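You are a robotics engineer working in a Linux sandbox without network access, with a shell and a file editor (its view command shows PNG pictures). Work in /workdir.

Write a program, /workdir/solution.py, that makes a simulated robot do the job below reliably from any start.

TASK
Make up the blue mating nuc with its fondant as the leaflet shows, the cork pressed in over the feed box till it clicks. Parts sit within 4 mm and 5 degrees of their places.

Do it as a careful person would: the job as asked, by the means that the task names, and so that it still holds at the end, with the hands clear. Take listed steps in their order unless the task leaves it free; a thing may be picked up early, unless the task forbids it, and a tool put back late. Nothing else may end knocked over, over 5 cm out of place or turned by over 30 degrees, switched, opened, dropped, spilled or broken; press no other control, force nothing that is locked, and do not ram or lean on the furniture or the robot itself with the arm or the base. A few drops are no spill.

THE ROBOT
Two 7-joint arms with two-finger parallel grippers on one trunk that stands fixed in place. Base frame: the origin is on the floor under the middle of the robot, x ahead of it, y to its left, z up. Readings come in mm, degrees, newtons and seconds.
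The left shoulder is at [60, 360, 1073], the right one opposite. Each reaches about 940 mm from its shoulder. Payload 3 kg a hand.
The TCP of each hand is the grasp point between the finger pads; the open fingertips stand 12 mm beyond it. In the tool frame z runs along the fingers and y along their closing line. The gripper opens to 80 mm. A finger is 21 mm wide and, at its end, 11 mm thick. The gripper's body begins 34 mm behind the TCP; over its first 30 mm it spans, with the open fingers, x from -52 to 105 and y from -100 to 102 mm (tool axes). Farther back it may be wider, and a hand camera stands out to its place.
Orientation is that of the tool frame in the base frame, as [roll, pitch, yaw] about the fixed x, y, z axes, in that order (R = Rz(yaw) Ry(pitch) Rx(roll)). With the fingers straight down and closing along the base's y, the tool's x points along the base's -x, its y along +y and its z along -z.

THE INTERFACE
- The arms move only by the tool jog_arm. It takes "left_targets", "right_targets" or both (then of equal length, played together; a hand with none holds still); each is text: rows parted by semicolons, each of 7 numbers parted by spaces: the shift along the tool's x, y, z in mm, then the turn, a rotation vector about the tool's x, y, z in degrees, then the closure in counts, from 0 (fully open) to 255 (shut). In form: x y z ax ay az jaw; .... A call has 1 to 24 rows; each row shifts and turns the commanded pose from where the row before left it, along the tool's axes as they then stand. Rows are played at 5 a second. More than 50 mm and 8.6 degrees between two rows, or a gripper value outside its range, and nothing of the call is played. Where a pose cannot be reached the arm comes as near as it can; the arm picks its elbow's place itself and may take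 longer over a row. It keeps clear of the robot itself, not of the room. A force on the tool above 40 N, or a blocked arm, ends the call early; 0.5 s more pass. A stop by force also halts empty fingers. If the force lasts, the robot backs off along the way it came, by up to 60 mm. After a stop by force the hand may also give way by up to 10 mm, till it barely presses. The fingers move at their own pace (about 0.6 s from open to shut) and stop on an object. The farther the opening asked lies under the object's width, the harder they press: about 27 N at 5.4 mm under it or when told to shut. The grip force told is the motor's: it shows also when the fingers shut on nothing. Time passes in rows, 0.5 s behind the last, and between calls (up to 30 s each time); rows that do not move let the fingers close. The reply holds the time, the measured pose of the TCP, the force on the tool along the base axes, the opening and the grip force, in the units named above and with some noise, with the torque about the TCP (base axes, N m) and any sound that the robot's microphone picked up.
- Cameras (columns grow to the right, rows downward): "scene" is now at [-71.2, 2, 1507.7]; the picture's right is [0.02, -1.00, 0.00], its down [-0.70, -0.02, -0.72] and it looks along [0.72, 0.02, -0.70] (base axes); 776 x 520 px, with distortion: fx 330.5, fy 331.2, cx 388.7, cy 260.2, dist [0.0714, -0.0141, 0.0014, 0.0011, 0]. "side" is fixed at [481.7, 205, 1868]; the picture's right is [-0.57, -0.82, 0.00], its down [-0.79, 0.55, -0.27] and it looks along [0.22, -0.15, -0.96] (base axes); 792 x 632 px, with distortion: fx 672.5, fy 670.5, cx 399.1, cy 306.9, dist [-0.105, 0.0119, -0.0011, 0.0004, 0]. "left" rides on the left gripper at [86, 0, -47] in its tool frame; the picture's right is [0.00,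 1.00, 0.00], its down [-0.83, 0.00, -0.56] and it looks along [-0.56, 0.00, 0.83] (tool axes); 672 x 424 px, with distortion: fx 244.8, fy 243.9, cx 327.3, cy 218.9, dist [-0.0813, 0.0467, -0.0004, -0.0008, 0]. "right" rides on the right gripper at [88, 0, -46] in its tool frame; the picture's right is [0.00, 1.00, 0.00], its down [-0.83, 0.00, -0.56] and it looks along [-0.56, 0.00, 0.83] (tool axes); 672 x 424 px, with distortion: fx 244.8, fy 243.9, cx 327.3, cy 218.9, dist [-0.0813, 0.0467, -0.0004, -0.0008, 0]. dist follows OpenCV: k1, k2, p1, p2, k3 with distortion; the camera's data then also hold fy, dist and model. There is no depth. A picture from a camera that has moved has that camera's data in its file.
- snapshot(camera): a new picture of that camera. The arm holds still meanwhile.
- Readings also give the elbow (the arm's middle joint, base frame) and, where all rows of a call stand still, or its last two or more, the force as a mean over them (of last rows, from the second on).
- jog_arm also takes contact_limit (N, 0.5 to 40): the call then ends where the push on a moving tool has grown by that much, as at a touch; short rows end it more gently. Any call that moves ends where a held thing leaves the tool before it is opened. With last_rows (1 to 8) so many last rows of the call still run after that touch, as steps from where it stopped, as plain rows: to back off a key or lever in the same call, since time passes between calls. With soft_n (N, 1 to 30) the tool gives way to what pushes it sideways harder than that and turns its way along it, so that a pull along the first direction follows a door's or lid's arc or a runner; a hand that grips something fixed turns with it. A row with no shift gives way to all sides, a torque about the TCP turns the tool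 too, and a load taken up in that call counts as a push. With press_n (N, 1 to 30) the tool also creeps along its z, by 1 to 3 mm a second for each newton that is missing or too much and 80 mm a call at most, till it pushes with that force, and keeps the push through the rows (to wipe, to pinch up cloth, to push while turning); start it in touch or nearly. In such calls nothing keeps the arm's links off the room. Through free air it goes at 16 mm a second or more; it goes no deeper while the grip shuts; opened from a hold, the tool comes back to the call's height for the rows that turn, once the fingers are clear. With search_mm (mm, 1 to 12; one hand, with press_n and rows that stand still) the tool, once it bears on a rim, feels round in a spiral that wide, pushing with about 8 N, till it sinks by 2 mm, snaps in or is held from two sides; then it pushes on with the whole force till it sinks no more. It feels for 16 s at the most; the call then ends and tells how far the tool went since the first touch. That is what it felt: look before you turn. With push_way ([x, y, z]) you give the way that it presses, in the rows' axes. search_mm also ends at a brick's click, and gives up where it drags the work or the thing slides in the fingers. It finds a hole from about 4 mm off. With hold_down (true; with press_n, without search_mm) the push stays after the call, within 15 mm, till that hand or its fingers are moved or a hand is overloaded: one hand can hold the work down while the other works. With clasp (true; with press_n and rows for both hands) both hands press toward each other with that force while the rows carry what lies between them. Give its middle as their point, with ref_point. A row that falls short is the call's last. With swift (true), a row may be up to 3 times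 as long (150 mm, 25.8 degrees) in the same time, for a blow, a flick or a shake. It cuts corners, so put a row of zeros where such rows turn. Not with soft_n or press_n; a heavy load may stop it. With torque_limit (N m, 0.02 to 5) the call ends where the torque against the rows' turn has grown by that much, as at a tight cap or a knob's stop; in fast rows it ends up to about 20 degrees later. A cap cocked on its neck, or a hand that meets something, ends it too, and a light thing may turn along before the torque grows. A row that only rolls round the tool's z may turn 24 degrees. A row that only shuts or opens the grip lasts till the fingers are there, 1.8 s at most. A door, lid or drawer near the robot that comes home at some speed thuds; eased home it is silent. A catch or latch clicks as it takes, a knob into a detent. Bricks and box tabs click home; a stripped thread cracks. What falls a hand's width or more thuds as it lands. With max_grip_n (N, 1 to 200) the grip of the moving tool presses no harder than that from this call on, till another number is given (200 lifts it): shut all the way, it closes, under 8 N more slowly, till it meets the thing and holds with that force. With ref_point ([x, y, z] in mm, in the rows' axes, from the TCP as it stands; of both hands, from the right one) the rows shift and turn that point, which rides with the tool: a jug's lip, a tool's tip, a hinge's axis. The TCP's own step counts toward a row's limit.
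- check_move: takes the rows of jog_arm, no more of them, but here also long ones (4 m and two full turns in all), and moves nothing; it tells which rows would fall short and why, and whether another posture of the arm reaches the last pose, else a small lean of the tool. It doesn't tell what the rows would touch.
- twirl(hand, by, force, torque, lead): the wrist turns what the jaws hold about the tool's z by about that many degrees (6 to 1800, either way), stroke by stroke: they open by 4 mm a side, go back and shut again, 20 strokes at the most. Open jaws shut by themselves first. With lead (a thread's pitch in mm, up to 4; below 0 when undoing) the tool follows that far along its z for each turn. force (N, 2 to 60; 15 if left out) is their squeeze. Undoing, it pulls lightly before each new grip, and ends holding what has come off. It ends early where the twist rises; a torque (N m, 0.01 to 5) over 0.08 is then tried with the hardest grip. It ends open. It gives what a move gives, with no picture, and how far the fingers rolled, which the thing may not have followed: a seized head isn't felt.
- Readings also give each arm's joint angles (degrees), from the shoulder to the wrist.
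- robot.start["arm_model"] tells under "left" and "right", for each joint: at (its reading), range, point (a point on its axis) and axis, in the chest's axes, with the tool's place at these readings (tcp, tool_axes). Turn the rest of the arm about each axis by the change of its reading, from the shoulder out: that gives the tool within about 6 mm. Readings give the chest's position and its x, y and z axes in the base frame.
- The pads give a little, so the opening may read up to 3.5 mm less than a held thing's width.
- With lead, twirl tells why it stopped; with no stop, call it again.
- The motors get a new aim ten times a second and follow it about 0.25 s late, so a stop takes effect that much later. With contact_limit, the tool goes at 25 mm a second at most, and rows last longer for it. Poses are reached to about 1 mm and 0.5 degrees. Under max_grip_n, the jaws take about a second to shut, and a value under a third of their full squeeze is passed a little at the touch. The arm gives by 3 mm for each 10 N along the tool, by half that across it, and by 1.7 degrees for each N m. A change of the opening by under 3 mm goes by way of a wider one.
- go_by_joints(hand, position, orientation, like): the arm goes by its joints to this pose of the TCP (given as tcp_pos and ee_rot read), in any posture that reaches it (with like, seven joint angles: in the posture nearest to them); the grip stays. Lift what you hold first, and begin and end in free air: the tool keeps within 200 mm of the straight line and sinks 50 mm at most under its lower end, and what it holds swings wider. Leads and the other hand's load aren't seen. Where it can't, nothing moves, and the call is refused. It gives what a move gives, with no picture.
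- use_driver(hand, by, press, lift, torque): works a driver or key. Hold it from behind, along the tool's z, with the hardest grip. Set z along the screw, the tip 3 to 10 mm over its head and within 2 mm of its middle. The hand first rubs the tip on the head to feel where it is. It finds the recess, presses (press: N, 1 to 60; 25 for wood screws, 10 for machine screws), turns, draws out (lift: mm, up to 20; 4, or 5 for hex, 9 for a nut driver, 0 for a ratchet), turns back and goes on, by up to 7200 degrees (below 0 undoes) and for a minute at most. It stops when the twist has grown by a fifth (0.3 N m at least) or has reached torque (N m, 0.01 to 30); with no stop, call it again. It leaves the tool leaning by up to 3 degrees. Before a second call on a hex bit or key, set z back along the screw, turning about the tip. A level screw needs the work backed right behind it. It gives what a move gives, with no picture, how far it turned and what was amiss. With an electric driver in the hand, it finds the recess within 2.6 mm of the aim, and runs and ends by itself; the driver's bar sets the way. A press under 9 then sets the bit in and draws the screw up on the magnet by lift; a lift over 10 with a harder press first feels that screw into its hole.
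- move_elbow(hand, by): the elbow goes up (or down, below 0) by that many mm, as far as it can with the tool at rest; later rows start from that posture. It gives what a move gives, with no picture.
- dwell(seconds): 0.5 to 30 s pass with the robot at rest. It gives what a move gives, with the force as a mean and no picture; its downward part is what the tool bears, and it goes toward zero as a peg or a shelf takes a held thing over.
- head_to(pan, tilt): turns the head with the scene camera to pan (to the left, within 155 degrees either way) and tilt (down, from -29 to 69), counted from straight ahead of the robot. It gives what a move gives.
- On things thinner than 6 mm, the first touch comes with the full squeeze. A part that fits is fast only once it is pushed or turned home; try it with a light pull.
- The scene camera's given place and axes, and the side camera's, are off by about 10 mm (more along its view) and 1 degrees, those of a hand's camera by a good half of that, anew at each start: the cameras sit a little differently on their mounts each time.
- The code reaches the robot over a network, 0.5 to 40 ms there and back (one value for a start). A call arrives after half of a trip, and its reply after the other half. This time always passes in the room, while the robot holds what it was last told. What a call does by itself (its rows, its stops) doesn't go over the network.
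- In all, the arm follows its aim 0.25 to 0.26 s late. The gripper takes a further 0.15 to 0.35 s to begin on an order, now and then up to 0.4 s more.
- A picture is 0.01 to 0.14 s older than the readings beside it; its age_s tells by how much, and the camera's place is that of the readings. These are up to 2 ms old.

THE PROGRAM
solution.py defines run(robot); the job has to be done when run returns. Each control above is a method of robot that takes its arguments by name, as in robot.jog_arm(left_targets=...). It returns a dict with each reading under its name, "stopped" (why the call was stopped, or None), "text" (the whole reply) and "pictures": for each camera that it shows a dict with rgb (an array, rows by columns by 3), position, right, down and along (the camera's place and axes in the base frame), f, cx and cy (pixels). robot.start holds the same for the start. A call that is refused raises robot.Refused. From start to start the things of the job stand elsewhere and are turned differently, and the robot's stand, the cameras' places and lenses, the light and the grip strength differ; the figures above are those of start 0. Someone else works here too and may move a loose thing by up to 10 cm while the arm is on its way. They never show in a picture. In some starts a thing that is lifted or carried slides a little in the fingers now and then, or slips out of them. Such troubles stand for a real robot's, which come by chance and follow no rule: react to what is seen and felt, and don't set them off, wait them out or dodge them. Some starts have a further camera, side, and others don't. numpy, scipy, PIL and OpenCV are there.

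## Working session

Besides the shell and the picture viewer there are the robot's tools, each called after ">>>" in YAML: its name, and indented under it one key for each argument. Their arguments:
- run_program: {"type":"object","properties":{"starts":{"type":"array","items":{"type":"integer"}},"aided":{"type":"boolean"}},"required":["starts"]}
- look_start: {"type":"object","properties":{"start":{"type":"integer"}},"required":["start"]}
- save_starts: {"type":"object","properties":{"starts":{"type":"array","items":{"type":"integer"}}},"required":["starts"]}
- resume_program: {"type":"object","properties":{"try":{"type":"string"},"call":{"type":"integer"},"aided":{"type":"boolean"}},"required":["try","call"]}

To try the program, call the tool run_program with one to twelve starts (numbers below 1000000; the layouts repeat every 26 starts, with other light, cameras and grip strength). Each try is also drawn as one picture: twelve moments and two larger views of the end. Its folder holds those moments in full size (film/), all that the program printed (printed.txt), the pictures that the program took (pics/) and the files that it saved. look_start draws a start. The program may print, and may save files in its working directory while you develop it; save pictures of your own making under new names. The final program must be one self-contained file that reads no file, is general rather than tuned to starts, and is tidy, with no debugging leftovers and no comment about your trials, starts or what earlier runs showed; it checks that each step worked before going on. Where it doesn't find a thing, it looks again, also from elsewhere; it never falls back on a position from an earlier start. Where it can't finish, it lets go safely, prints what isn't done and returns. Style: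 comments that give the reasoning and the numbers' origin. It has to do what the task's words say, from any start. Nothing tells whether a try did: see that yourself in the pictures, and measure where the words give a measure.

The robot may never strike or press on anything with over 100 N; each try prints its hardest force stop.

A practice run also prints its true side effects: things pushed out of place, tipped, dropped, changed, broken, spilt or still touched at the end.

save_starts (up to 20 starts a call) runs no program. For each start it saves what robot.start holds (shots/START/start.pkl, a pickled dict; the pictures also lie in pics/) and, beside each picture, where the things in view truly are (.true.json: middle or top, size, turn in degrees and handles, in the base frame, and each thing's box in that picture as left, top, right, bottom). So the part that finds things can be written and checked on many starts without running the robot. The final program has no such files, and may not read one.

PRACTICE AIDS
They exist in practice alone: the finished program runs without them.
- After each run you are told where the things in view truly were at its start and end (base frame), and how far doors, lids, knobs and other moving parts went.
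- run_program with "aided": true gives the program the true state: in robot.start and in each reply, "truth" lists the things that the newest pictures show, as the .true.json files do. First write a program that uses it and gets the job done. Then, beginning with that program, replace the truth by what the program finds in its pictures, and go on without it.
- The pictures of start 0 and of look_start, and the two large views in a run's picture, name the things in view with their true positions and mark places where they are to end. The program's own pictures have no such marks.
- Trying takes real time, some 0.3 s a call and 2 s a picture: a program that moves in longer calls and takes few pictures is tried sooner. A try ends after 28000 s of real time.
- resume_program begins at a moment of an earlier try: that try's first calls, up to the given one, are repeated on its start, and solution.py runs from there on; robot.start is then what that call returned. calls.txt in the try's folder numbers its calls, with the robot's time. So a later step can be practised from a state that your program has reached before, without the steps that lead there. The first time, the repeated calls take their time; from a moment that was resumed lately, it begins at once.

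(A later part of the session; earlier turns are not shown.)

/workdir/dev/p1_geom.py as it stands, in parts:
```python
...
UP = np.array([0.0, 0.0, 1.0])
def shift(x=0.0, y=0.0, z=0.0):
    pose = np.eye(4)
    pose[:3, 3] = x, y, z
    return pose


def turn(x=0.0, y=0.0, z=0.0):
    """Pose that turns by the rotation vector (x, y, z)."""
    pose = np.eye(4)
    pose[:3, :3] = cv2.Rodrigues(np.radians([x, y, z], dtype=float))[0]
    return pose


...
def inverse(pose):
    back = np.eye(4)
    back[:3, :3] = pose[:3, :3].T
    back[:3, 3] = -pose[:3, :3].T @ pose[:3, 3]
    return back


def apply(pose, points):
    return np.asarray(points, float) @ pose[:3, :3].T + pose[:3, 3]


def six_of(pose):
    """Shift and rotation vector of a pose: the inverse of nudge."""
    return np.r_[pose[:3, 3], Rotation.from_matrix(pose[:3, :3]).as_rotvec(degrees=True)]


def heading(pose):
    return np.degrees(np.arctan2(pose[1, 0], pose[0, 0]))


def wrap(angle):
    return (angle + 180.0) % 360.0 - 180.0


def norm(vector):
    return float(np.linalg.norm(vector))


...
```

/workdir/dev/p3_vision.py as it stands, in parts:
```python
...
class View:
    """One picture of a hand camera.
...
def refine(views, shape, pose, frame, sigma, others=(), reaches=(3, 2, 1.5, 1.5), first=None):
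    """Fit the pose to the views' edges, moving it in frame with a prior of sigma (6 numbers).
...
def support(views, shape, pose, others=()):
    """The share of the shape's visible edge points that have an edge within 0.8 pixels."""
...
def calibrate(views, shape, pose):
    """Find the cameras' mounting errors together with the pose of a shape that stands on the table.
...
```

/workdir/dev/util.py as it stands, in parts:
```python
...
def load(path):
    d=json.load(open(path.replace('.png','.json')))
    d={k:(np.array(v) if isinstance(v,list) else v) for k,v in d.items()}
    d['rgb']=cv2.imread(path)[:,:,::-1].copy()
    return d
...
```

View /workdir/tmp/a.png

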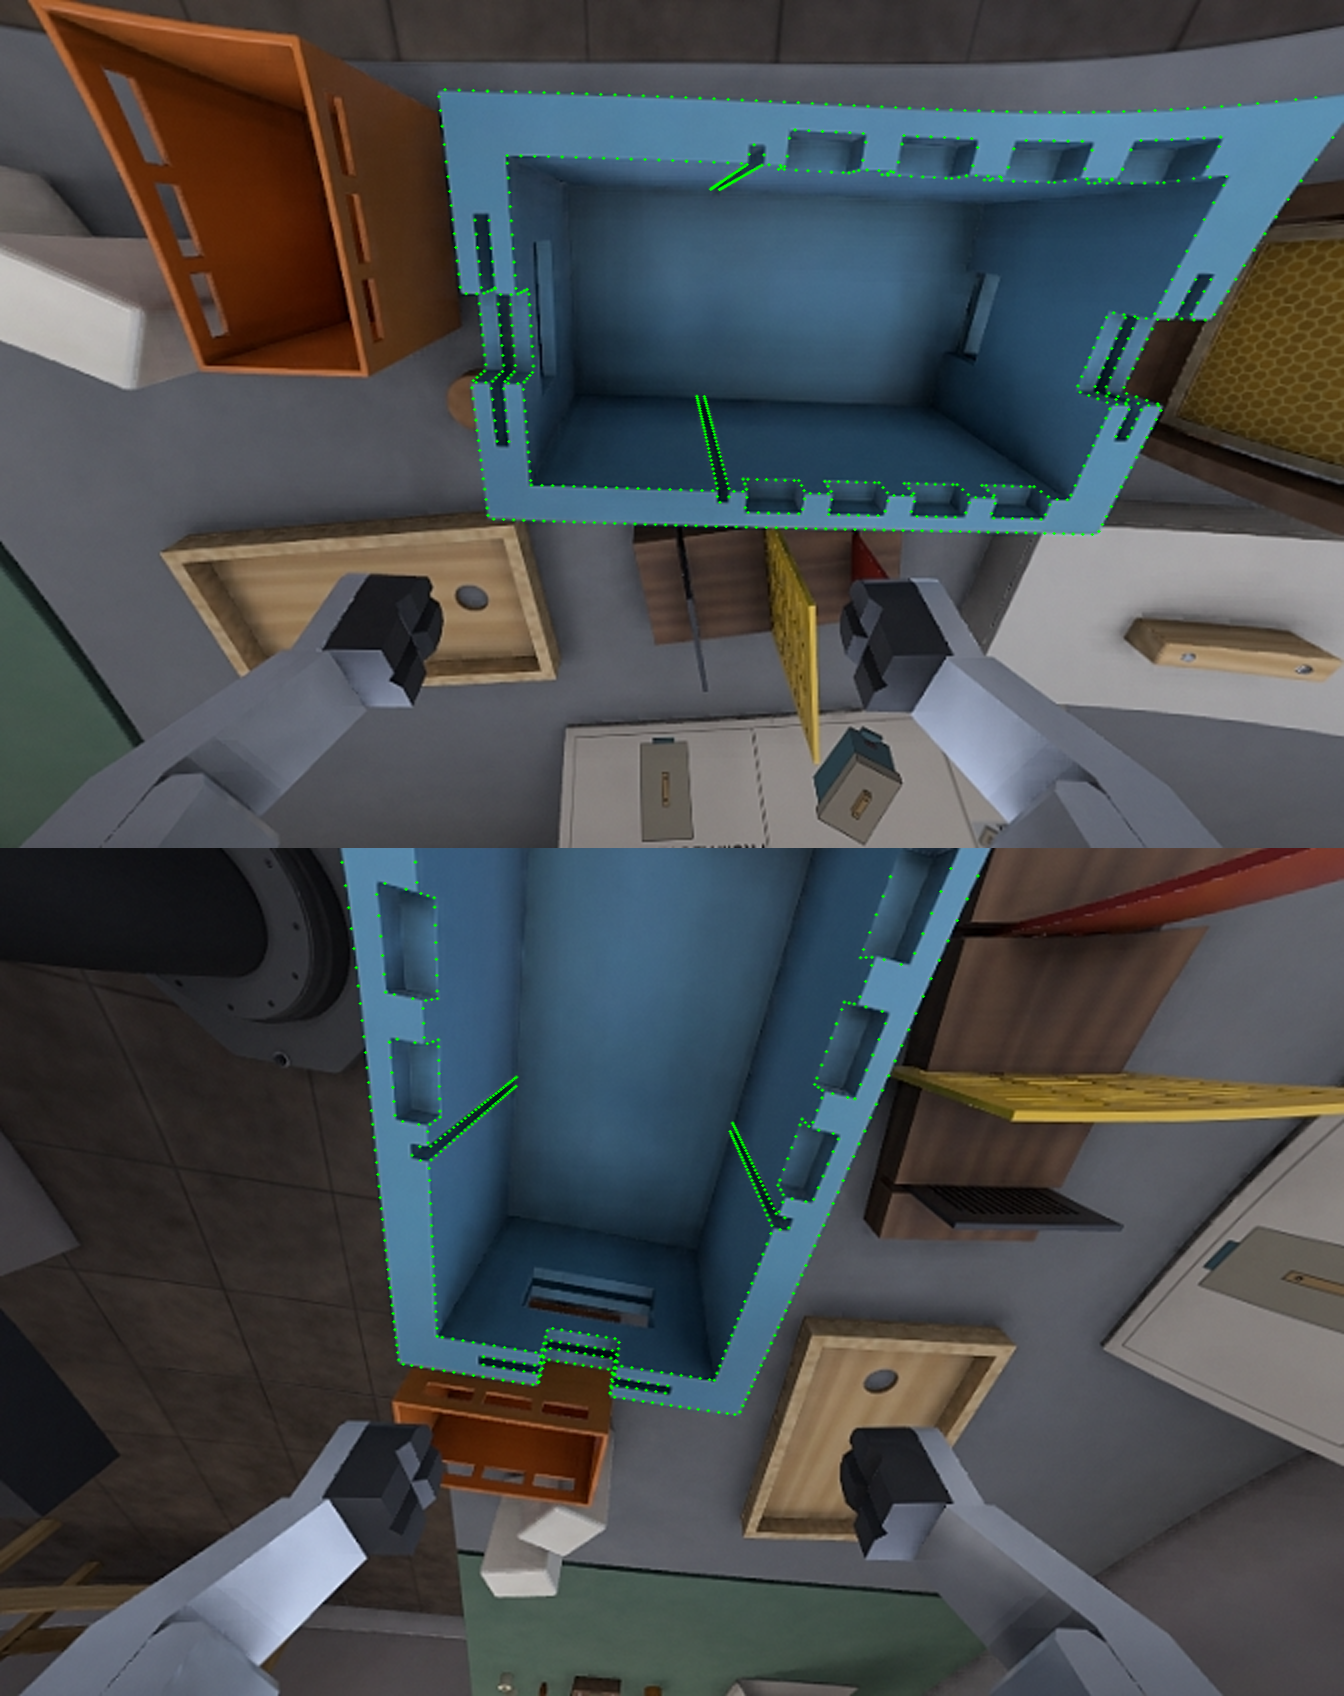

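```bash
cd /workdir; cat > dev/x_motion.py <<'E'
DOWN = np.diag([-1.0, 1.0, -1.0, 1.0])
def tool(point, yaw, lean=0.0):
    return shift(*point) @ turn(z=yaw) @ DOWN @ turn(y=lean)
def swing_twist(pose):
    axis = np.cross(-UP, pose[:3, 2])
    swing = axis / max(norm(axis), 1e-9) * np.degrees(np.arctan2(norm(axis), -pose[2, 2]))
    return swing, heading(turn(*-swing) @ pose @ DOWN)
CAMERA = shift(87, 0, -47) @ turn(y=-34.25) @ turn(z=90)
class Rig:
    def __init__(self, robot):
        self.robot, self.last = robot, robot.start
        self.left, self.right = Arm(self, 'left'), Arm(self, 'right')
class Arm:
    def __init__(self, rig, side):
        self.rig, self.side, self.sign = rig, side, 1 if side == 'left' else -1
        self.jaw = 0; self.mount = [np.eye(4)]; self.aim = self.pose
    @property
    def pose(self):
        pose = shift(*self.rig.last[self.side + '_tcp_pos'])
        pose[:3, :3] = Rotation.from_euler('xyz', self.rig.last[self.side + '_ee_rot'], degrees=True).as_matrix()
        return pose
    def unwound(self, pose):
        swing, yaw = swing_twist(pose)
        az = np.degrees(np.arctan2(pose[1, 3] - 360 * self.sign, pose[0, 3] - 60))
        mid = az - 45 * self.sign
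        return np.r_[pose[:3, 3], swing[:2], mid + wrap(yaw - mid)]
    def go(self, goal, step=40, **kw):
        a, b = self.unwound(self.aim), self.unwound(goal)
        n = int(max(1, np.ceil(norm((b - a)[:3]) / step), np.ceil(norm((b - a)[3:]) / 7.5)))
        poses = [shift(*v[:3]) @ turn(*v[3:5]) @ turn(z=v[5]) @ DOWN for v in np.linspace(a, b, n + 1)]
        poses.append(poses[-1])
        rows = [' '.join('%.3f' % v for v in six_of(inverse(p) @ q)) + ' %d' % self.jaw for p, q in zip(poses, poses[1:])]
        for i in range(0, len(rows), 24):
            self.rig.last = self.rig.robot.jog_arm(**{self.side + '_targets': ';'.join(rows[i:i + 24])}, **kw)
        self.aim = goal
        print(self.side, goal[:3, 3].round(1), 'err', (self.pose[:3, 3] - goal[:3, 3]).round(1), six_of(self.pose @ inverse(goal))[3:].round(1), self.rig.last['stopped'], self.rig.last[self.side + '_joint angles'])
    def cam(self, c, yaw, lean):
        t = tool([0, 0, 0], yaw, lean)
        self.go(shift(*(np.array(c) - apply(t, CAMERA[:3, 3]))) @ t)
        p = self.rig.robot.snapshot(camera=self.side)['pictures'][self.side]
        LOG.append((self.side, p, self.pose, self.rig.last[self.side + '_gripper_width']))
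LOG = []
E
cat dev/p1_geom.py dev/x_motion.py > solution.py; cat >> solution.py <<'E'
import pickle
def run(robot):
    g = Rig(robot); L, R = g.left, g.right
    L.go(tool([450, 480, 1130], 0))
    R.cam([570, 12, 1040], 0, 0); R.cam([650, -70, 1040], 90, 0); R.cam([690, 12, 1040], 180, 25)
    R.cam([660, -280, 1200], 180, 34)
    R.cam([830, -230, 1000], 180, 30); R.cam([760, -170, 990], 180, 45); R.cam([840, 30, 1020], 190, 34)
    R.cam([790, -80, 980], 120, 15)
    R.cam([720, -230, 1000], 150, 20); R.cam([660, -320, 980], 180, 20)
    R.go(tool([760, -330, 950], 90, -10))
    R.cam([790, -330, 850], 100, -35)
    R.go(tool([760, -330, 1000], 90, -10))
    R.go(tool([450, -480, 1130], 90))
    L.cam([570, 12, 1040], 0, 0); L.cam([650, 90, 1040], -90, 0); L.cam([690, 12, 1040], -180, 25)
    L.cam([660, 280, 1200], -180, 34); L.cam([690, 320, 1020], -180, 25); L.cam([850, 320, 1000], -180, 34)
    L.cam([780, 440, 980], -90, 0)
    L.cam([650, 560, 980], -90, -15)
    pickle.dump(LOG, open('log.pkl', 'wb'))
E
```

```text
(no output)
```

>>> run_program:
  starts: [0]
  aided: true

```text
start 0: the program ran to its end; ended at 57 s after 42 calls; force stops 0; side effects: none; picture: runs/007_start0/film.png
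truly, at the start (base frame, mm): mating nuc middle [648.0, 25.0, 800.0], turned -92.0 degrees; comb frame middle [653.0, 388.0, 811.0], turned -87.0 degrees; comb frame middle [655.0, 343.0, 811.0], turned -87.0 degrees; comb frame middle [657.0, 298.0, 811.0], turned -87.0 degrees; comb frame middle [660.0, 253.0, 811.0], turned -87.0 degrees; entrance gate middle [815.0, 87.0, 801.0], turned -80.0 degrees; queen excluder middle [825.0, 33.0, 799.0], turned -80.0 degrees; vent screen middle [834.0, -22.0, 780.0], turned -80.0 degrees; feed box middle [609.0, -191.0, 790.0], turned -92.0 degrees; fondant block middle [618.0, -368.0, 783.0], turned -164.0 degrees; fondant block middle [645.0, -286.0, 783.0], turned -120.0 degrees; inner cover middle [868.0, -251.0, 750.0], turned 96.0 degrees; nuc roof middle [858.0, 320.0, 769.0], turned 87.0 degrees; cork middle [703.0, -150.0, 750.0], turned -82.0 degrees; frame stand middle [656.0, 320.0, 796.0], turned -87.0 degrees
truly, at the end (base frame, mm): mating nuc middle [648.0, 25.0, 800.0], turned -92.0 degrees; comb frame middle [653.0, 388.0, 811.0], turned -87.0 degrees; comb frame middle [655.0, 343.0, 811.0], turned -87.0 degrees; comb frame middle [657.0, 298.0, 811.0], turned -87.0 degrees; comb frame middle [660.0, 253.0, 811.0], turned -87.0 degrees; entrance gate middle [815.0, 87.0, 801.0], turned -80.0 degrees; queen excluder middle [825.0, 33.0, 799.0], turned -80.0 degrees; vent screen middle [834.0, -22.0, 780.0], turned -80.0 degrees; feed box middle [609.0, -191.0, 790.0], turned -92.0 degrees; fondant block middle [618.0, -368.0, 783.0], turned -164.0 degrees; fondant block middle [645.0, -286.0, 783.0], turned -120.0 degrees; inner cover middle [868.0, -251.0, 750.0], turned 96.0 degrees; nuc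 roof middle [858.0, 320.0, 769.0], turned 87.0 degrees; cork middle [703.0, -150.0, 750.0], turned -82.0 degrees; frame stand middle [656.0, 320.0, 796.0], turned -87.0 degrees; comb honey pack middle [655.0, 720.0, 749.0], turned -85.0 degrees
, -5.1, 70.2, -12.9]
right [657.  12. 993.] err [-2.8  1.   0.9] [ 0. -0. -0.] None [25.2, 31.4, 8.7, 85.8, -5.1, 63.3, 34.9]
right [650.  17. 993.] err [0.1 0.7 0. ] [ 0.  -0.2  0.1] None [14.5, 32.8, 22.9, 86.2, -13.8, 63.7, -49.8]
right [631.   12.  960.6] err [ 0.3 -0.3  0.3] [-0.2 -0.2  0.1] None [9.1, 25.3, 27.1, 109.4, -46.7, 34.3, -112.1]
right [ 614.2 -280.  1112.4] err [-0.4 -3.6  1.5] [0.2 0.1 0.2] None [-6.4, -12.7, 14.3, 138.7, -4.1, 20.0, -168.3]
right [ 778.2 -230.   915.8] err [-0.2 -2.2 -1.7] [-0.2 -0.1 -0.2] None [-0.3, 33.8, 9.1, 104.9, -36.3, 14.1, -140.6]
right [ 731.7 -170.   895.2] err [-1.9 -1.5  0.8] [ 0.1 -0.  -0.1] None [53.2, 44.0, -49.3, 112.2, -56.0, -16.5, -93.3]
right [794.9  22.  932.4] err [-1.1 -1.   1.5] [-0.2  0.3 -0.1] None [19.7, 47.8, 10.3, 78.0, -38.0, 26.2, -135.2]
right [754.1 -17.8 912.1] err [-0.7 -1.  -0.6] [ 0.  -0.  -0.1] None [27.5, 52.4, 3.2, 62.4, -19.1, 66.2, -82.6]
right [ 663.1 -197.2  926.1] err [ 1.3  1.7 -1.6] [ 0.1 -0.  -0.2] None [14.4, 19.5, 2.2, 119.2, -30.5, 30.8, -108.5]
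right [ 594.3 -320.   906.1] err [ 1.5 -0.1  2.3] [-0.2 -0.1 -0.2] None [-9.6, 9.2, 11.7, 142.5, -17.4, 8.8, -161.5]
right [ 760. -330.  950.] err [ 0.9 -0.7  1. ] [-0.2  0.1  0. ] None [-2.9, 33.8, 3.9, 88.3, 9.0, 58.3, -94.4]
right [ 772.9 -233.3  861.4] err [ 0.4 -1.1 -0.9] [ 0.2  0.  -0.1] None [-9.9, 50.8, 17.4, 77.9, 24.8, 60.3, -111.9]
right [ 760. -330. 1000.] err [-1.3 -0.5  0.1] [-0.  -0.2 -0.2] None [-4.6, 30.4, 5.8, 86.7, 8.0, 63.0, -93.0]
right [ 450. -480. 1130.] err [-0.3  1.  -2.2] [ 0.2 -0.2 -0. ] None [-13.8, -26.9, -2.9, 137.4, -1.1, 69.4, -106.0]
left [657.  12. 993.] err [-0.3 -0.1 -0.5] [0. 0. 0.] None [19.6, 29.7, 13.1, 89.2, -7.3, 62.0, 34.5]
left [650.   3. 993.] err [0.  0.9 0.8] [0.1 0.2 0. ] None [9.4, 31.6, 27.0, 89.0, -15.4, 63.4, -50.1]
left [631.   12.  960.6] err [ 1.6  0.5 -0.2] [-0.   0.1 -0. ] None [3.1, 24.2, 31.0, 112.2, -48.1, 33.3, -112.5]
left [ 614.2  280.  1112.4] err [-1.1  0.5 -0.4] [-0.1 -0.   0.2] None [-11.6, -13.0, 19.9, 138.9, -2.4, 19.7, -168.6]
left [631.  320.  940.6] err [-2.8 -0.5 -0.7] [0.2 0.1 0.3] None [-13.8, 9.3, 15.4, 138.5, -21.8, 8.3, -158.0]
left [804.2 320.  912.4] err [ 0.3 -0.1 -0.1] [0.2 0.3 0.2] None [-6.5, 36.3, 7.8, 103.5, -30.8, 7.7, -152.2]
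left [780. 353. 933.] err [ 0.3  0.1 -0.4] [0.1 0.2 0.1] None [-1.9, 38.6, 3.2, 82.7, -2.5, 59.0, -88.0]
left [650.  463.8 957.1] err [ 3.7 -3.6  1.1] [ 0.2  0.1 -0.2] None [-19.8, 18.5, 7.3, 111.0, 14.8, 55.0, -112.0]
```

```bash
cd /workdir; cat > dev/t_parts.py <<'E'
import sys,time;sys.path.insert(0,'dev')
from util import *
for f in ['p1_geom','p2_parts','p3_vision']: exec(open(f'dev/{f}.py').read())
LOG=pickle.load(open('runs/007_start0/log.pkl','rb'))
M={'left':[np.eye(4)],'right':[np.eye(4)]}
def fingers(w):
    h=w/2
    return np.array([b*[1,s,1] for s in (1,-1) for b in (box(9,(h,h+11),(-6,12)),box(11,(h+2,h+25),(-34,-6)))]+[box(25,100,(-100,-34))])
def fing(w):
    return np.sort(fingers(w),1)
V=[View(p,M[s],[(T,fing(w))]) for s,p,T,w in LOG]
T0=shift(648,25,740)@turn(z=-92)@shift(12)
if __name__=='__main__':
  for (s,p,T,w),v in list(zip(LOG,V))[::4]: print(s,six_of(inverse(T)@v.told))
  for idx in ([0,1,2],[11,12,13]):
    T=calibrate([V[i] for i in idx],NUC,T0); print(six_of(T),six_of(V[idx[0]].mount[0]),[round(support([V[i]],NUC,T),2) for i in idx])
  for m in M.values(): m[0]=np.eye(4)
  T=calibrate([V[i] for i in (0,1,2,11,12,13)],NUC,T0); print(six_of(T),[six_of(m[0]) for m in M.values()])
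  pickle.dump((T,M),open('tmp/cal0.pkl','wb'))
  print(six_of(refine([V[i] for i in (0,1,2,11,12,13)],NUC,T,T,[5,5,5,1,1,1])))
  def z(i,s=1): return cv2.resize(V[i].rgb.astype(np.uint8)[:,:,::-1],None,fx=s,fy=s,interpolation=cv2.INTER_CUBIC)
  cv2.imwrite('tmp/a.png',np.vstack([np.hstack([z(a,1.3),z(b,1.3)]) for a,b in [(3,14),(4,6),(10,7),(16,18)]]))
E
python3 dev/t_parts.py
```

```text
right [ 87.7   -0.8  -47.7  -26.76 -26.87  86.97]
right [ 88.21   0.58 -47.69 -26.75 -26.69  87.  ]
right [ 88.45   0.96 -47.73 -26.75 -26.7   87.06]
left [ 86.48   1.13 -47.85 -26.86 -26.84  87.01]
left [ 86.93  -1.15 -47.43 -26.79 -26.63  87.02]
[648.02  12.05 740.    -0.    -0.   -91.54] [ 2.77  9.33  4.8   0.54 -0.18 -0.42] [np.float64(0.96), np.float64(0.92), np.float64(0.96)]
[649.14  13.59 740.    -0.    -0.   -91.67] [ 1.64  1.81 -9.02  0.07  0.19  0.37] [np.float64(0.96), np.float64(0.96), np.float64(0.95)]
[649.07  13.43 740.    -0.    -0.   -91.63] [array([ 1.68,  1.86, -9.04,  0.08,  0.19,  0.3 ]), array([ 0.83,  9.85,  5.11,  0.46, -0.03, -0.22])]
[649.18  13.29 739.94  -0.07  -0.15 -91.64]
```

View /workdir/tmp/a.png

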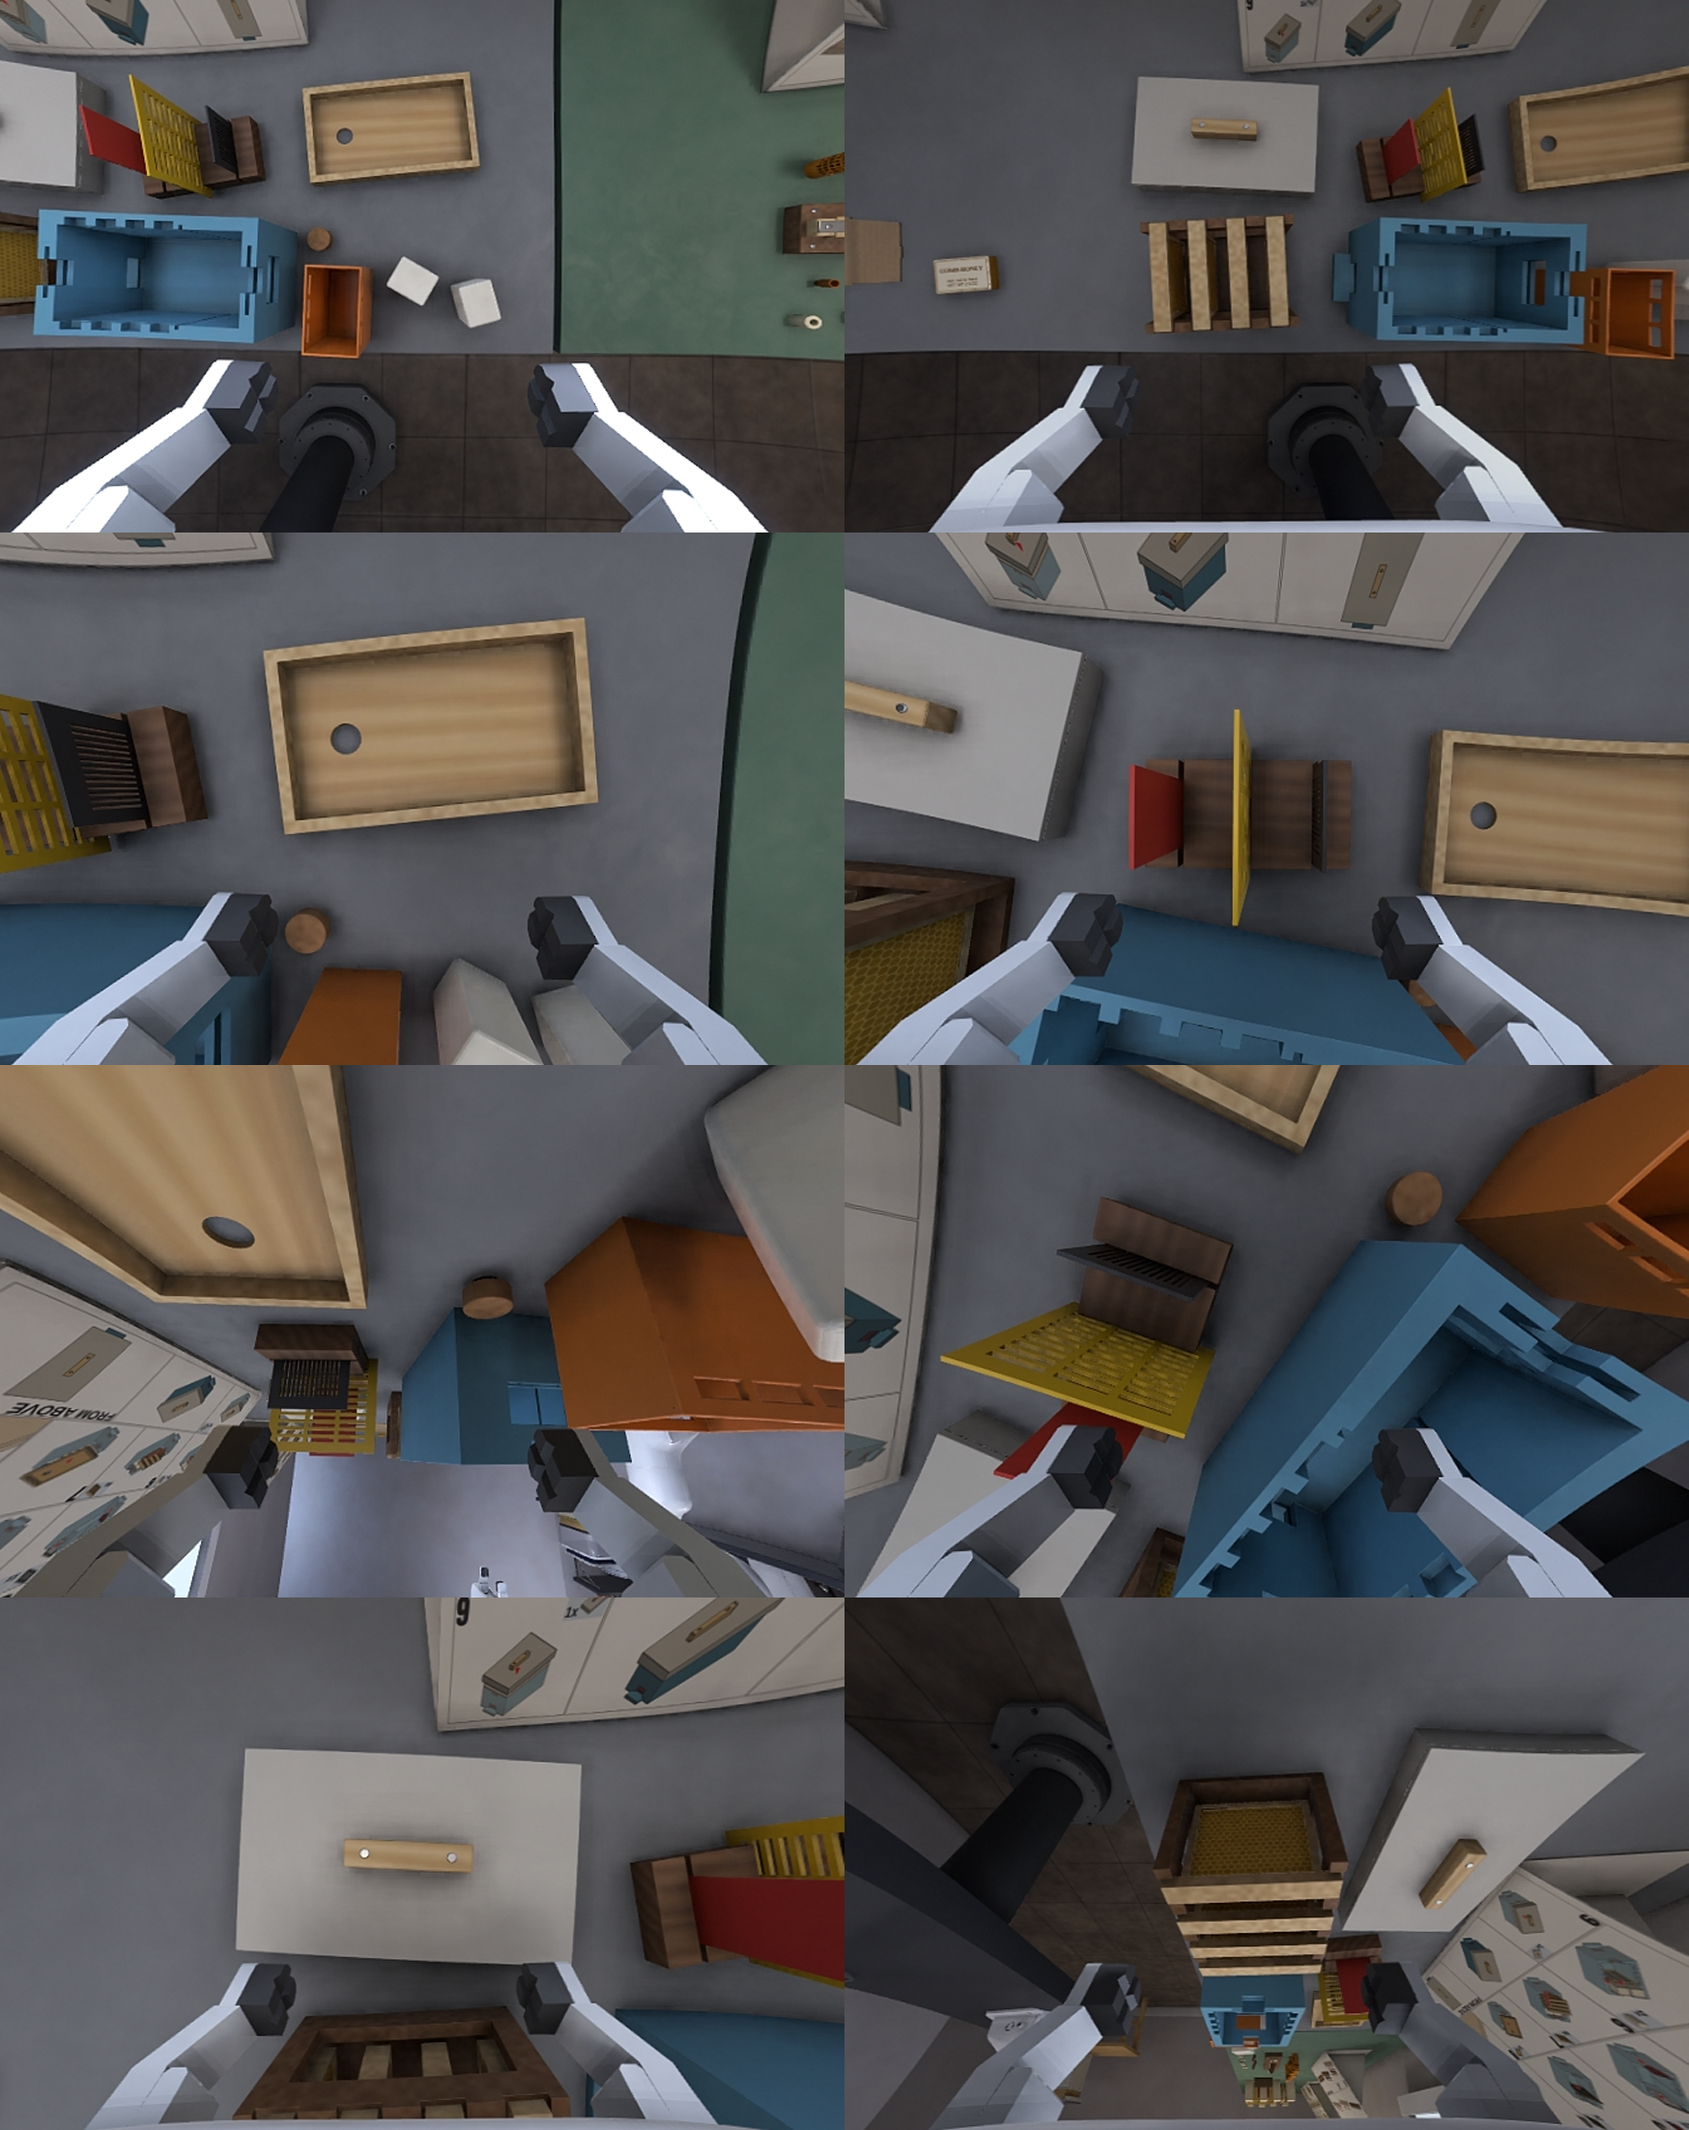

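```bash
cd /workdir; cat > dev/t2.py <<'E'
exec(open('dev/t_parts.py').read().split("if __name__")[0])
for (s,p,T,w),v in list(zip(LOG,V)):
    rel=inverse(T)@v.told
    print(s,T[:3,3].round(0),rel[:3,3].round(2),six_of(inverse(shift(87,0,-47)@turn(y=-34.25)@turn(z=90))@rel)[3:].round(2),p['age_s'])
for s in range(8):
    d=pickle.load(open(f'shots/{s}/start.pkl','rb'))
    for h in ('left','right'):
        T=shift(*d[h+'_tcp_pos']);T[:3,:3]=Rotation.from_euler('xyz',d[h+'_ee_rot'],degrees=True).as_matrix()
        rel=inverse(T)@View(d['pictures'][h],None,None).told
        print(s,h,rel[:3,3].round(2),six_of(inverse(shift(87,0,-47)@turn(y=-34.25)@turn(z=90))@rel)[3:].round(2))
E
python3 dev/t2.py
```

```text
right [654.  13. 994.] [ 87.7  -0.8 -47.7] [ 0.01 -0.03 -0.11] 0.029
right [650.  18. 993.] [ 88.6    0.09 -47.9 ] [ 0.15  0.01 -0.08] 0.024
right [631.  12. 961.] [ 88.2    0.67 -47.68] [ 0.03  0.05 -0.01] 0.046
right [ 614. -284. 1114.] [ 88.59   0.72 -47.58] [ 0.1   0.1  -0.03] 0.048
right [ 778. -232.  914.] [ 88.21   0.58 -47.69] [ 0.13  0.06 -0.08] 0.023
right [ 730. -172.  896.] [ 88.46   0.73 -47.45] [ 0.04  0.13 -0.02] 0.029
right [794.  21. 934.] [ 88.43   0.84 -47.88] [0.07 0.09 0.01] 0.032
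right [753. -19. 912.] [ 88.5    0.41 -47.72] [ 0.07 -0.01 -0.07] 0.04
right [ 664. -196.  924.] [ 88.45   0.96 -47.73] [ 0.13  0.04 -0.01] 0.046
right [ 596. -320.  908.] [ 88.22   0.25 -47.58] [ 0.04  0.1  -0.03] 0.031
right [ 773. -234.  860.] [ 87.24   0.49 -47.71] [ 0.13  0.04 -0.04] 0.046
left [657.  12. 992.] [ 84.7   0.8 -47.8] [ 0.01 -0.03 -0.08] 0.036
left [650.   4. 994.] [ 86.48   1.13 -47.85] [-0.03  0.03 -0.05] 0.027
left [633.  12. 960.] [ 86.8   -0.8  -47.58] [ 0.11  0.08 -0.08] 0.039
left [ 613.  280. 1112.] [ 87.02  -0.68 -47.45] [ 0.06  0.08 -0.06] 0.028
left [628. 320. 940.] [ 86.85  -0.66 -47.44] [ 0.06  0.09 -0.01] 0.037
left [804. 320. 912.] [ 86.93  -1.15 -47.43] [ 0.14  0.11 -0.04] 0.043
left [780. 353. 933.] [ 86.68   0.88 -48.05] [-0.03  0.08  0.05] 0.054
left [654. 460. 958.] [ 86.54   1.38 -48.31] [-0.05  0.08 -0.01] 0.034
0 left [ 84.6   1.  -47.8] [ 0.   -0.06 -0.09]
0 right [ 87.9  -0.5 -48. ] [-0.   -0.03 -0.09]
1 left [ 86.2   0.8 -47.5] [ 0.05 -0.07 -0.04]
1 right [ 85.4  -0.1 -48.1] [ 0.07 -0.05 -0.04]
2 left [ 85.7  -1.1 -47.9] [-0.02 -0.06 -0.01]
2 right [ 86.2   0.7 -48.5] [-0.01 -0.06 -0.01]
3 left [ 85.8  -1.3 -47.7] [0.05 0.03 0.04]
3 right [ 86.1   1.  -49. ] [0.06 0.03 0.05]
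4 left [ 84.4  -0.2 -47.9] [ 0.   -0.02 -0.07]
4 right [ 86.6  -0.4 -48.8] [ 0.01 -0.04 -0.08]
5 left [ 86.5   1.2 -47.8] [ 0.04  0.06 -0.07]
5 right [ 85.   -0.4 -49.1] [ 0.03  0.05 -0.06]
6 left [ 86.9   0.6 -47.9] [ 0.05 -0.02  0.02]
6 right [ 85.4   0.  -49. ] [ 0.05 -0.01  0.01]
7 left [ 86.3  -0.4 -47.6] [ 0.06 -0.08  0.  ]
7 right [ 85.6   0.3 -48.6] [ 0.06 -0.07  0.  ]
```

```bash
cd /workdir; cat > dev/t2.py <<'E'
exec(open('dev/t_parts.py').read().split("if __name__")[0])
CAMERA=shift(87,0,-47)@turn(y=-34.25)@turn(z=90)
told=[v.told.copy() for v in V]
for var in 'abc':
    for (s,p,T,w),v,t in zip(LOG,V,told):
        v.told=t.copy()
        if var=='b': v.told[:3,3]=T[:3,3]+t[:3,:3]@CAMERA[:3,:3].T@CAMERA[:3,3]
        if var=='c': v.told=T@CAMERA
    for m in M.values(): m[0]=np.eye(4)
    print(var)
    for idx in ([0,1,2],[11,12,13]):
        T=calibrate([V[i] for i in idx],NUC,T0); print(six_of(T),six_of(V[idx[0]].mount[0]),[float(round(support([V[i]],NUC,T),2)) for i in idx])
    for i in (0,1,2,3,7,8,11,12,13,14,15):
        q=refine([V[i]],NUC,T,T,[9,9,0,0,0,2]);q2=refine([V[i]],NUC,T,T,[9,9,9,0,0,2]);print('  ',i,six_of(q)[[0,1,5]],six_of(q2)[[0,1,2,5]],round(support([V[i]],NUC,q),2))
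E
python3 dev/t2.py
```

```text
a
[648.02  12.05 740.    -0.    -0.   -91.54] [ 2.77  9.33  4.8   0.54 -0.18 -0.42] [0.96, 0.92, 0.96]
[649.14  13.59 740.    -0.    -0.   -91.67] [ 1.64  1.81 -9.02  0.07  0.19  0.37] [0.96, 0.96, 0.95]
   0 [648.03  11.96 -91.51] [648.02  11.96 740.09 -91.51] 0.96
   1 [647.91  12.18 -91.58] [647.9   12.24 739.87 -91.58] 0.94
   2 [648.08  12.08 -91.56] [648.08  12.08 740.04 -91.56] 0.96
   3 [648.98  11.35 -91.56] [648.97  12.71 738.5  -91.55] 0.9
   7 [647.76  12.2  -91.69] [647.87  12.22 740.2  -91.68] 0.93
   8 [647.56  11.86 -91.52] [647.45  12.25 739.45 -91.5 ] 0.97
   11 [649.13  13.51 -91.66] [649.14  13.51 739.95 -91.66] 0.95
   12 [649.24  13.67 -91.69] [649.25  13.65 739.91 -91.69] 0.96
   13 [649.04  13.61 -91.67] [649.04  13.61 739.99 -91.67] 0.95
   14 [649.    13.08 -91.67] [649.    13.81 741.15 -91.66] 0.88
   15 [648.2   12.77 -91.73] [648.3   13.12 740.35 -91.71] 0.9
b
[647.82  13.06 740.    -0.    -0.   -92.01] [ 3.42  8.74  3.68  0.48 -0.4   0.01] [0.95, 0.94, 0.96]
[648.03  12.94 740.    -0.    -0.   -91.76] [ 1.82  3.13 -9.07  0.04  0.16  0.46] [0.96, 0.96, 0.95]
   0 [647.82  13.05 -91.99] [647.81  13.05 740.06 -91.99] 0.96
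   1 [647.81  13.05 -92.05] [647.8   13.1  739.9  -92.06] 0.94
   2 [647.83  13.06 -92.01] [647.82  13.06 739.99 -92.01] 0.96
   3 [650.27  13.92 -91.99] [650.27  13.79 740.14 -91.99] 0.92
   7 [648.2   13.82 -92.12] [648.23  13.83 740.05 -92.11] 0.95
   8 [649.28  13.4  -91.98] [649.18  13.74 739.56 -91.93] 0.98
   11 [648.03  12.85 -91.75] [648.03  12.85 739.99 -91.75] 0.96
   12 [648.17  13.05 -91.78] [648.17  13.02 739.86 -91.78] 0.96
   13 [647.92  12.95 -91.76] [647.92  12.95 739.95 -91.76] 0.95
   14 [647.23  12.82 -91.74] [647.24  13.28 740.63 -91.74] 0.9
   15 [646.59  12.25 -91.81] [646.71  12.56 740.31 -91.78] 0.9
c
[647.79  13.35 740.    -0.    -0.   -92.16] [ 3.31  8.93  3.7   0.55 -0.41  0.09] [0.96, 0.94, 0.96]
[647.95  13.11 740.    -0.    -0.   -91.75] [ 1.67  3.05 -9.12  0.04  0.19  0.39] [0.95, 0.96, 0.94]
   0 [647.78  13.33 -92.16] [647.77  13.33 740.06 -92.16] 0.96
   1 [647.78  13.45 -92.2 ] [647.78  13.49 739.93 -92.2 ] 0.95
   2 [647.81  13.34 -92.11] [647.8   13.35 739.96 -92.11] 0.96
   3 [650.63  15.1  -92.11] [650.62  14.16 741.03 -92.11] 0.9
   7 [648.32  14.22 -92.27] [648.38  14.22 740.11 -92.27] 0.94
   8 [649.62  13.77 -92.09] [649.53  14.05 739.65 -92.05] 0.98
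   11 [647.94  12.99 -91.73] [647.95  13.   739.98 -91.73] 0.96
   12 [648.1   13.27 -91.76] [648.1   13.23 739.82 -91.76] 0.96
   13 [647.81  13.12 -91.78] [647.8   13.12 739.97 -91.78] 0.95
   14 [647.12  13.3  -91.72] [647.13  13.48 740.25 -91.72] 0.9
   15 [646.99  12.64 -91.71] [647.02  12.77 740.13 -91.7 ] 0.91
```

```bash
cd /workdir; cat > dev/t2.py <<'E'
exec(open('dev/t_parts.py').read().split("if __name__")[0])
CAMERA=shift(87,0,-47)@turn(y=-34.25)@turn(z=90)
told=[v.told.copy() for v in V]
for var in 'abc':
    for (s,p,T,w),v,t in zip(LOG,V,told):
        v.told=t.copy()
        if var=='b': v.told[:3,3]=T[:3,3]+t[:3,:3]@CAMERA[:3,:3].T@CAMERA[:3,3]
        if var=='c': v.told=T@CAMERA
    for m in M.values(): m[0]=np.eye(4)
    print(var)
    for idx in ([0,1,2,3,6,7,8],[11,12,13,14,15,18]):
        T=calibrate([V[i] for i in idx],NUC,T0); print(six_of(T),six_of(V[idx[0]].mount[0]),[float(round(support([V[i]],NUC,T),2)) for i in idx])
        for i in idx:
            q=refine([V[i]],NUC,T,T,[9,9,9,0,0,2]);print('  ',i,(six_of(q)-six_of(T))[[0,1,2,5]],round(support([V[i]],NUC,q),2))
# offset field
for (s,p,T,w),t in zip(LOG,told):
    print(s,T[:3,3].round(0),(t[:3,3]-t[:3,:3]@CAMERA[:3,:3].T@np.array([88 if s=='right' else 85.75,0,-47.8])-T[:3,3]).round(2))
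E
python3 dev/t2.py
```

```text
a
[648.02  12.05 740.    -0.    -0.   -91.6 ] [ 3.11  8.29  4.86  0.28 -0.29 -0.42] [0.89, 0.9, 0.95, 0.91, 0.9, 0.94, 0.99]
   0 [ 0.04 -0.19 -0.14  0.06] 0.9
   1 [-0.05  0.44 -0.28 -0.01] 0.95
   2 [ 0.18  0.11 -0.01  0.02] 0.96
   3 [ 0.37  0.68 -0.66 -0.  ] 0.92
   6 [-0.22 -0.01 -0.17  0.04] 0.9
   7 [-0.07 -0.01  0.08  0.01] 0.93
   8 [-0.16 -0.05 -0.04  0.02] 0.99
[649.16  13.46 740.    -0.    -0.   -91.58] [ 2.06  1.79 -8.8   0.06  0.11  0.26] [0.95, 0.95, 0.94, 0.89, 0.86, 0.83]
   11 [ 0.1  -0.03 -0.24 -0.01] 0.96
   12 [ 0.07  0.07 -0.25 -0.06] 0.96
   13 [-0.15  0.07 -0.23  0.01] 0.95
   14 [0.38 0.29 0.32 0.04] 0.9
   15 [-0.29 -0.46 -0.15 -0.02] 0.9
   18 [-0.34  0.05  0.61 -0.07] 0.81
b
[647.84  12.85 740.    -0.    -0.   -91.62] [ 3.4   8.33  3.72  0.39 -0.31 -0.4 ] [0.94, 0.92, 0.96, 0.92, 0.9, 0.94, 0.98]
   0 [-0.06 -0.02 -0.05  0.04] 0.95
   1 [ 0.07  0.28 -0.19 -0.03] 0.95
   2 [ 0.05 -0.1  -0.05  0.02] 0.96
   3 [ 0.17  0.61 -0.61  0.02] 0.92
   6 [-0.25 -0.13 -0.14  0.06] 0.9
   7 [-0.05 -0.03 -0.06 -0.04] 0.94
   8 [-0.21  0.37 -0.32  0.08] 0.99
[648.04  12.76 740.    -0.    -0.   -91.54] [ 2.02  3.17 -8.86  0.05  0.15  0.23] [0.95, 0.94, 0.94, 0.9, 0.88, 0.83]
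   11 [ 0.11 -0.04 -0.16 -0.01] 0.95
   12 [ 0.07  0.14 -0.28 -0.05] 0.96
   13 [-0.17  0.03 -0.26  0.  ] 0.95
   14 [0.28 0.34 0.34 0.03] 0.91
   15 [-0.17 -0.38 -0.03 -0.01] 0.9
   18 [-0.33 -0.06  0.41 -0.08] 0.81
c
[647.83  13.1  740.    -0.    -0.   -91.65] [ 3.    8.67  3.79  0.5  -0.23 -0.41] [0.94, 0.91, 0.95, 0.91, 0.91, 0.95, 0.98]
   0 [-0.05  0.   -0.09  0.02] 0.96
   1 [ 0.08  0.4  -0.2  -0.03] 0.95
   2 [ 0.01 -0.16 -0.14  0.05] 0.96
   3 [ 0.17  0.69 -0.57  0.03] 0.92
   6 [-0.3  -0.17 -0.17  0.12] 0.91
   7 [ 0.04 -0.05  0.02 -0.07] 0.95
   8 [-0.17  0.28 -0.29  0.03] 0.99
[647.95  12.94 740.    -0.    -0.   -91.55] [ 1.66  3.09 -8.97  0.05  0.23  0.19] [0.95, 0.96, 0.93, 0.9, 0.89, 0.8]
   11 [ 0.1  -0.05 -0.13  0.02] 0.96
   12 [ 0.09  0.17 -0.27 -0.02] 0.96
   13 [-0.21  0.02 -0.18 -0.03] 0.95
   14 [0.09 0.36 0.36 0.03] 0.9
   15 [ 0.11 -0.31 -0.02  0.05] 0.91
   18 [-0.4   0.01  0.03 -0.04] 0.81
right [654.  13. 994.] [ 0.29 -0.76 -0.11]
right [650.  18. 993.] [-0.17 -0.72 -0.13]
right [631.  12. 961.] [ 0.28 -0.76 -0.05]
right [ 614. -284. 1114.] [ 0.77 -0.9   0.06]
right [ 778. -232.  914.] [ 0.43 -0.73 -0.1 ]
right [ 730. -172.  896.] [ 0.64 -0.94  0.06]
right [794.  21. 934.] [ 0.58 -0.88  0.25]
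right [753. -19. 912.] [-0.09 -0.73 -0.04]
right [ 664. -196.  924.] [ 0.01 -1.21 -0.06]
right [ 596. -320.  908.] [ 0.34 -0.44 -0.18]
right [ 773. -234.  860.] [-0.69  0.59  0.14]
left [657.  12. 992.] [ 1.04  0.82 -0.02]
left [650.   4. 994.] [1.21 0.71 0.1 ]
left [633.  12. 960.] [1.2  0.61 0.13]
left [ 613.  280. 1112.] [1.33 0.51 0.37]
left [628. 320. 940.] [1.22 0.52 0.08]
left [804. 320. 912.] [1.4  0.95 0.24]
left [780. 353. 933.] [0.98 0.91 0.3 ]
left [654. 460. 958.] [1.52 0.87 0.37]
```

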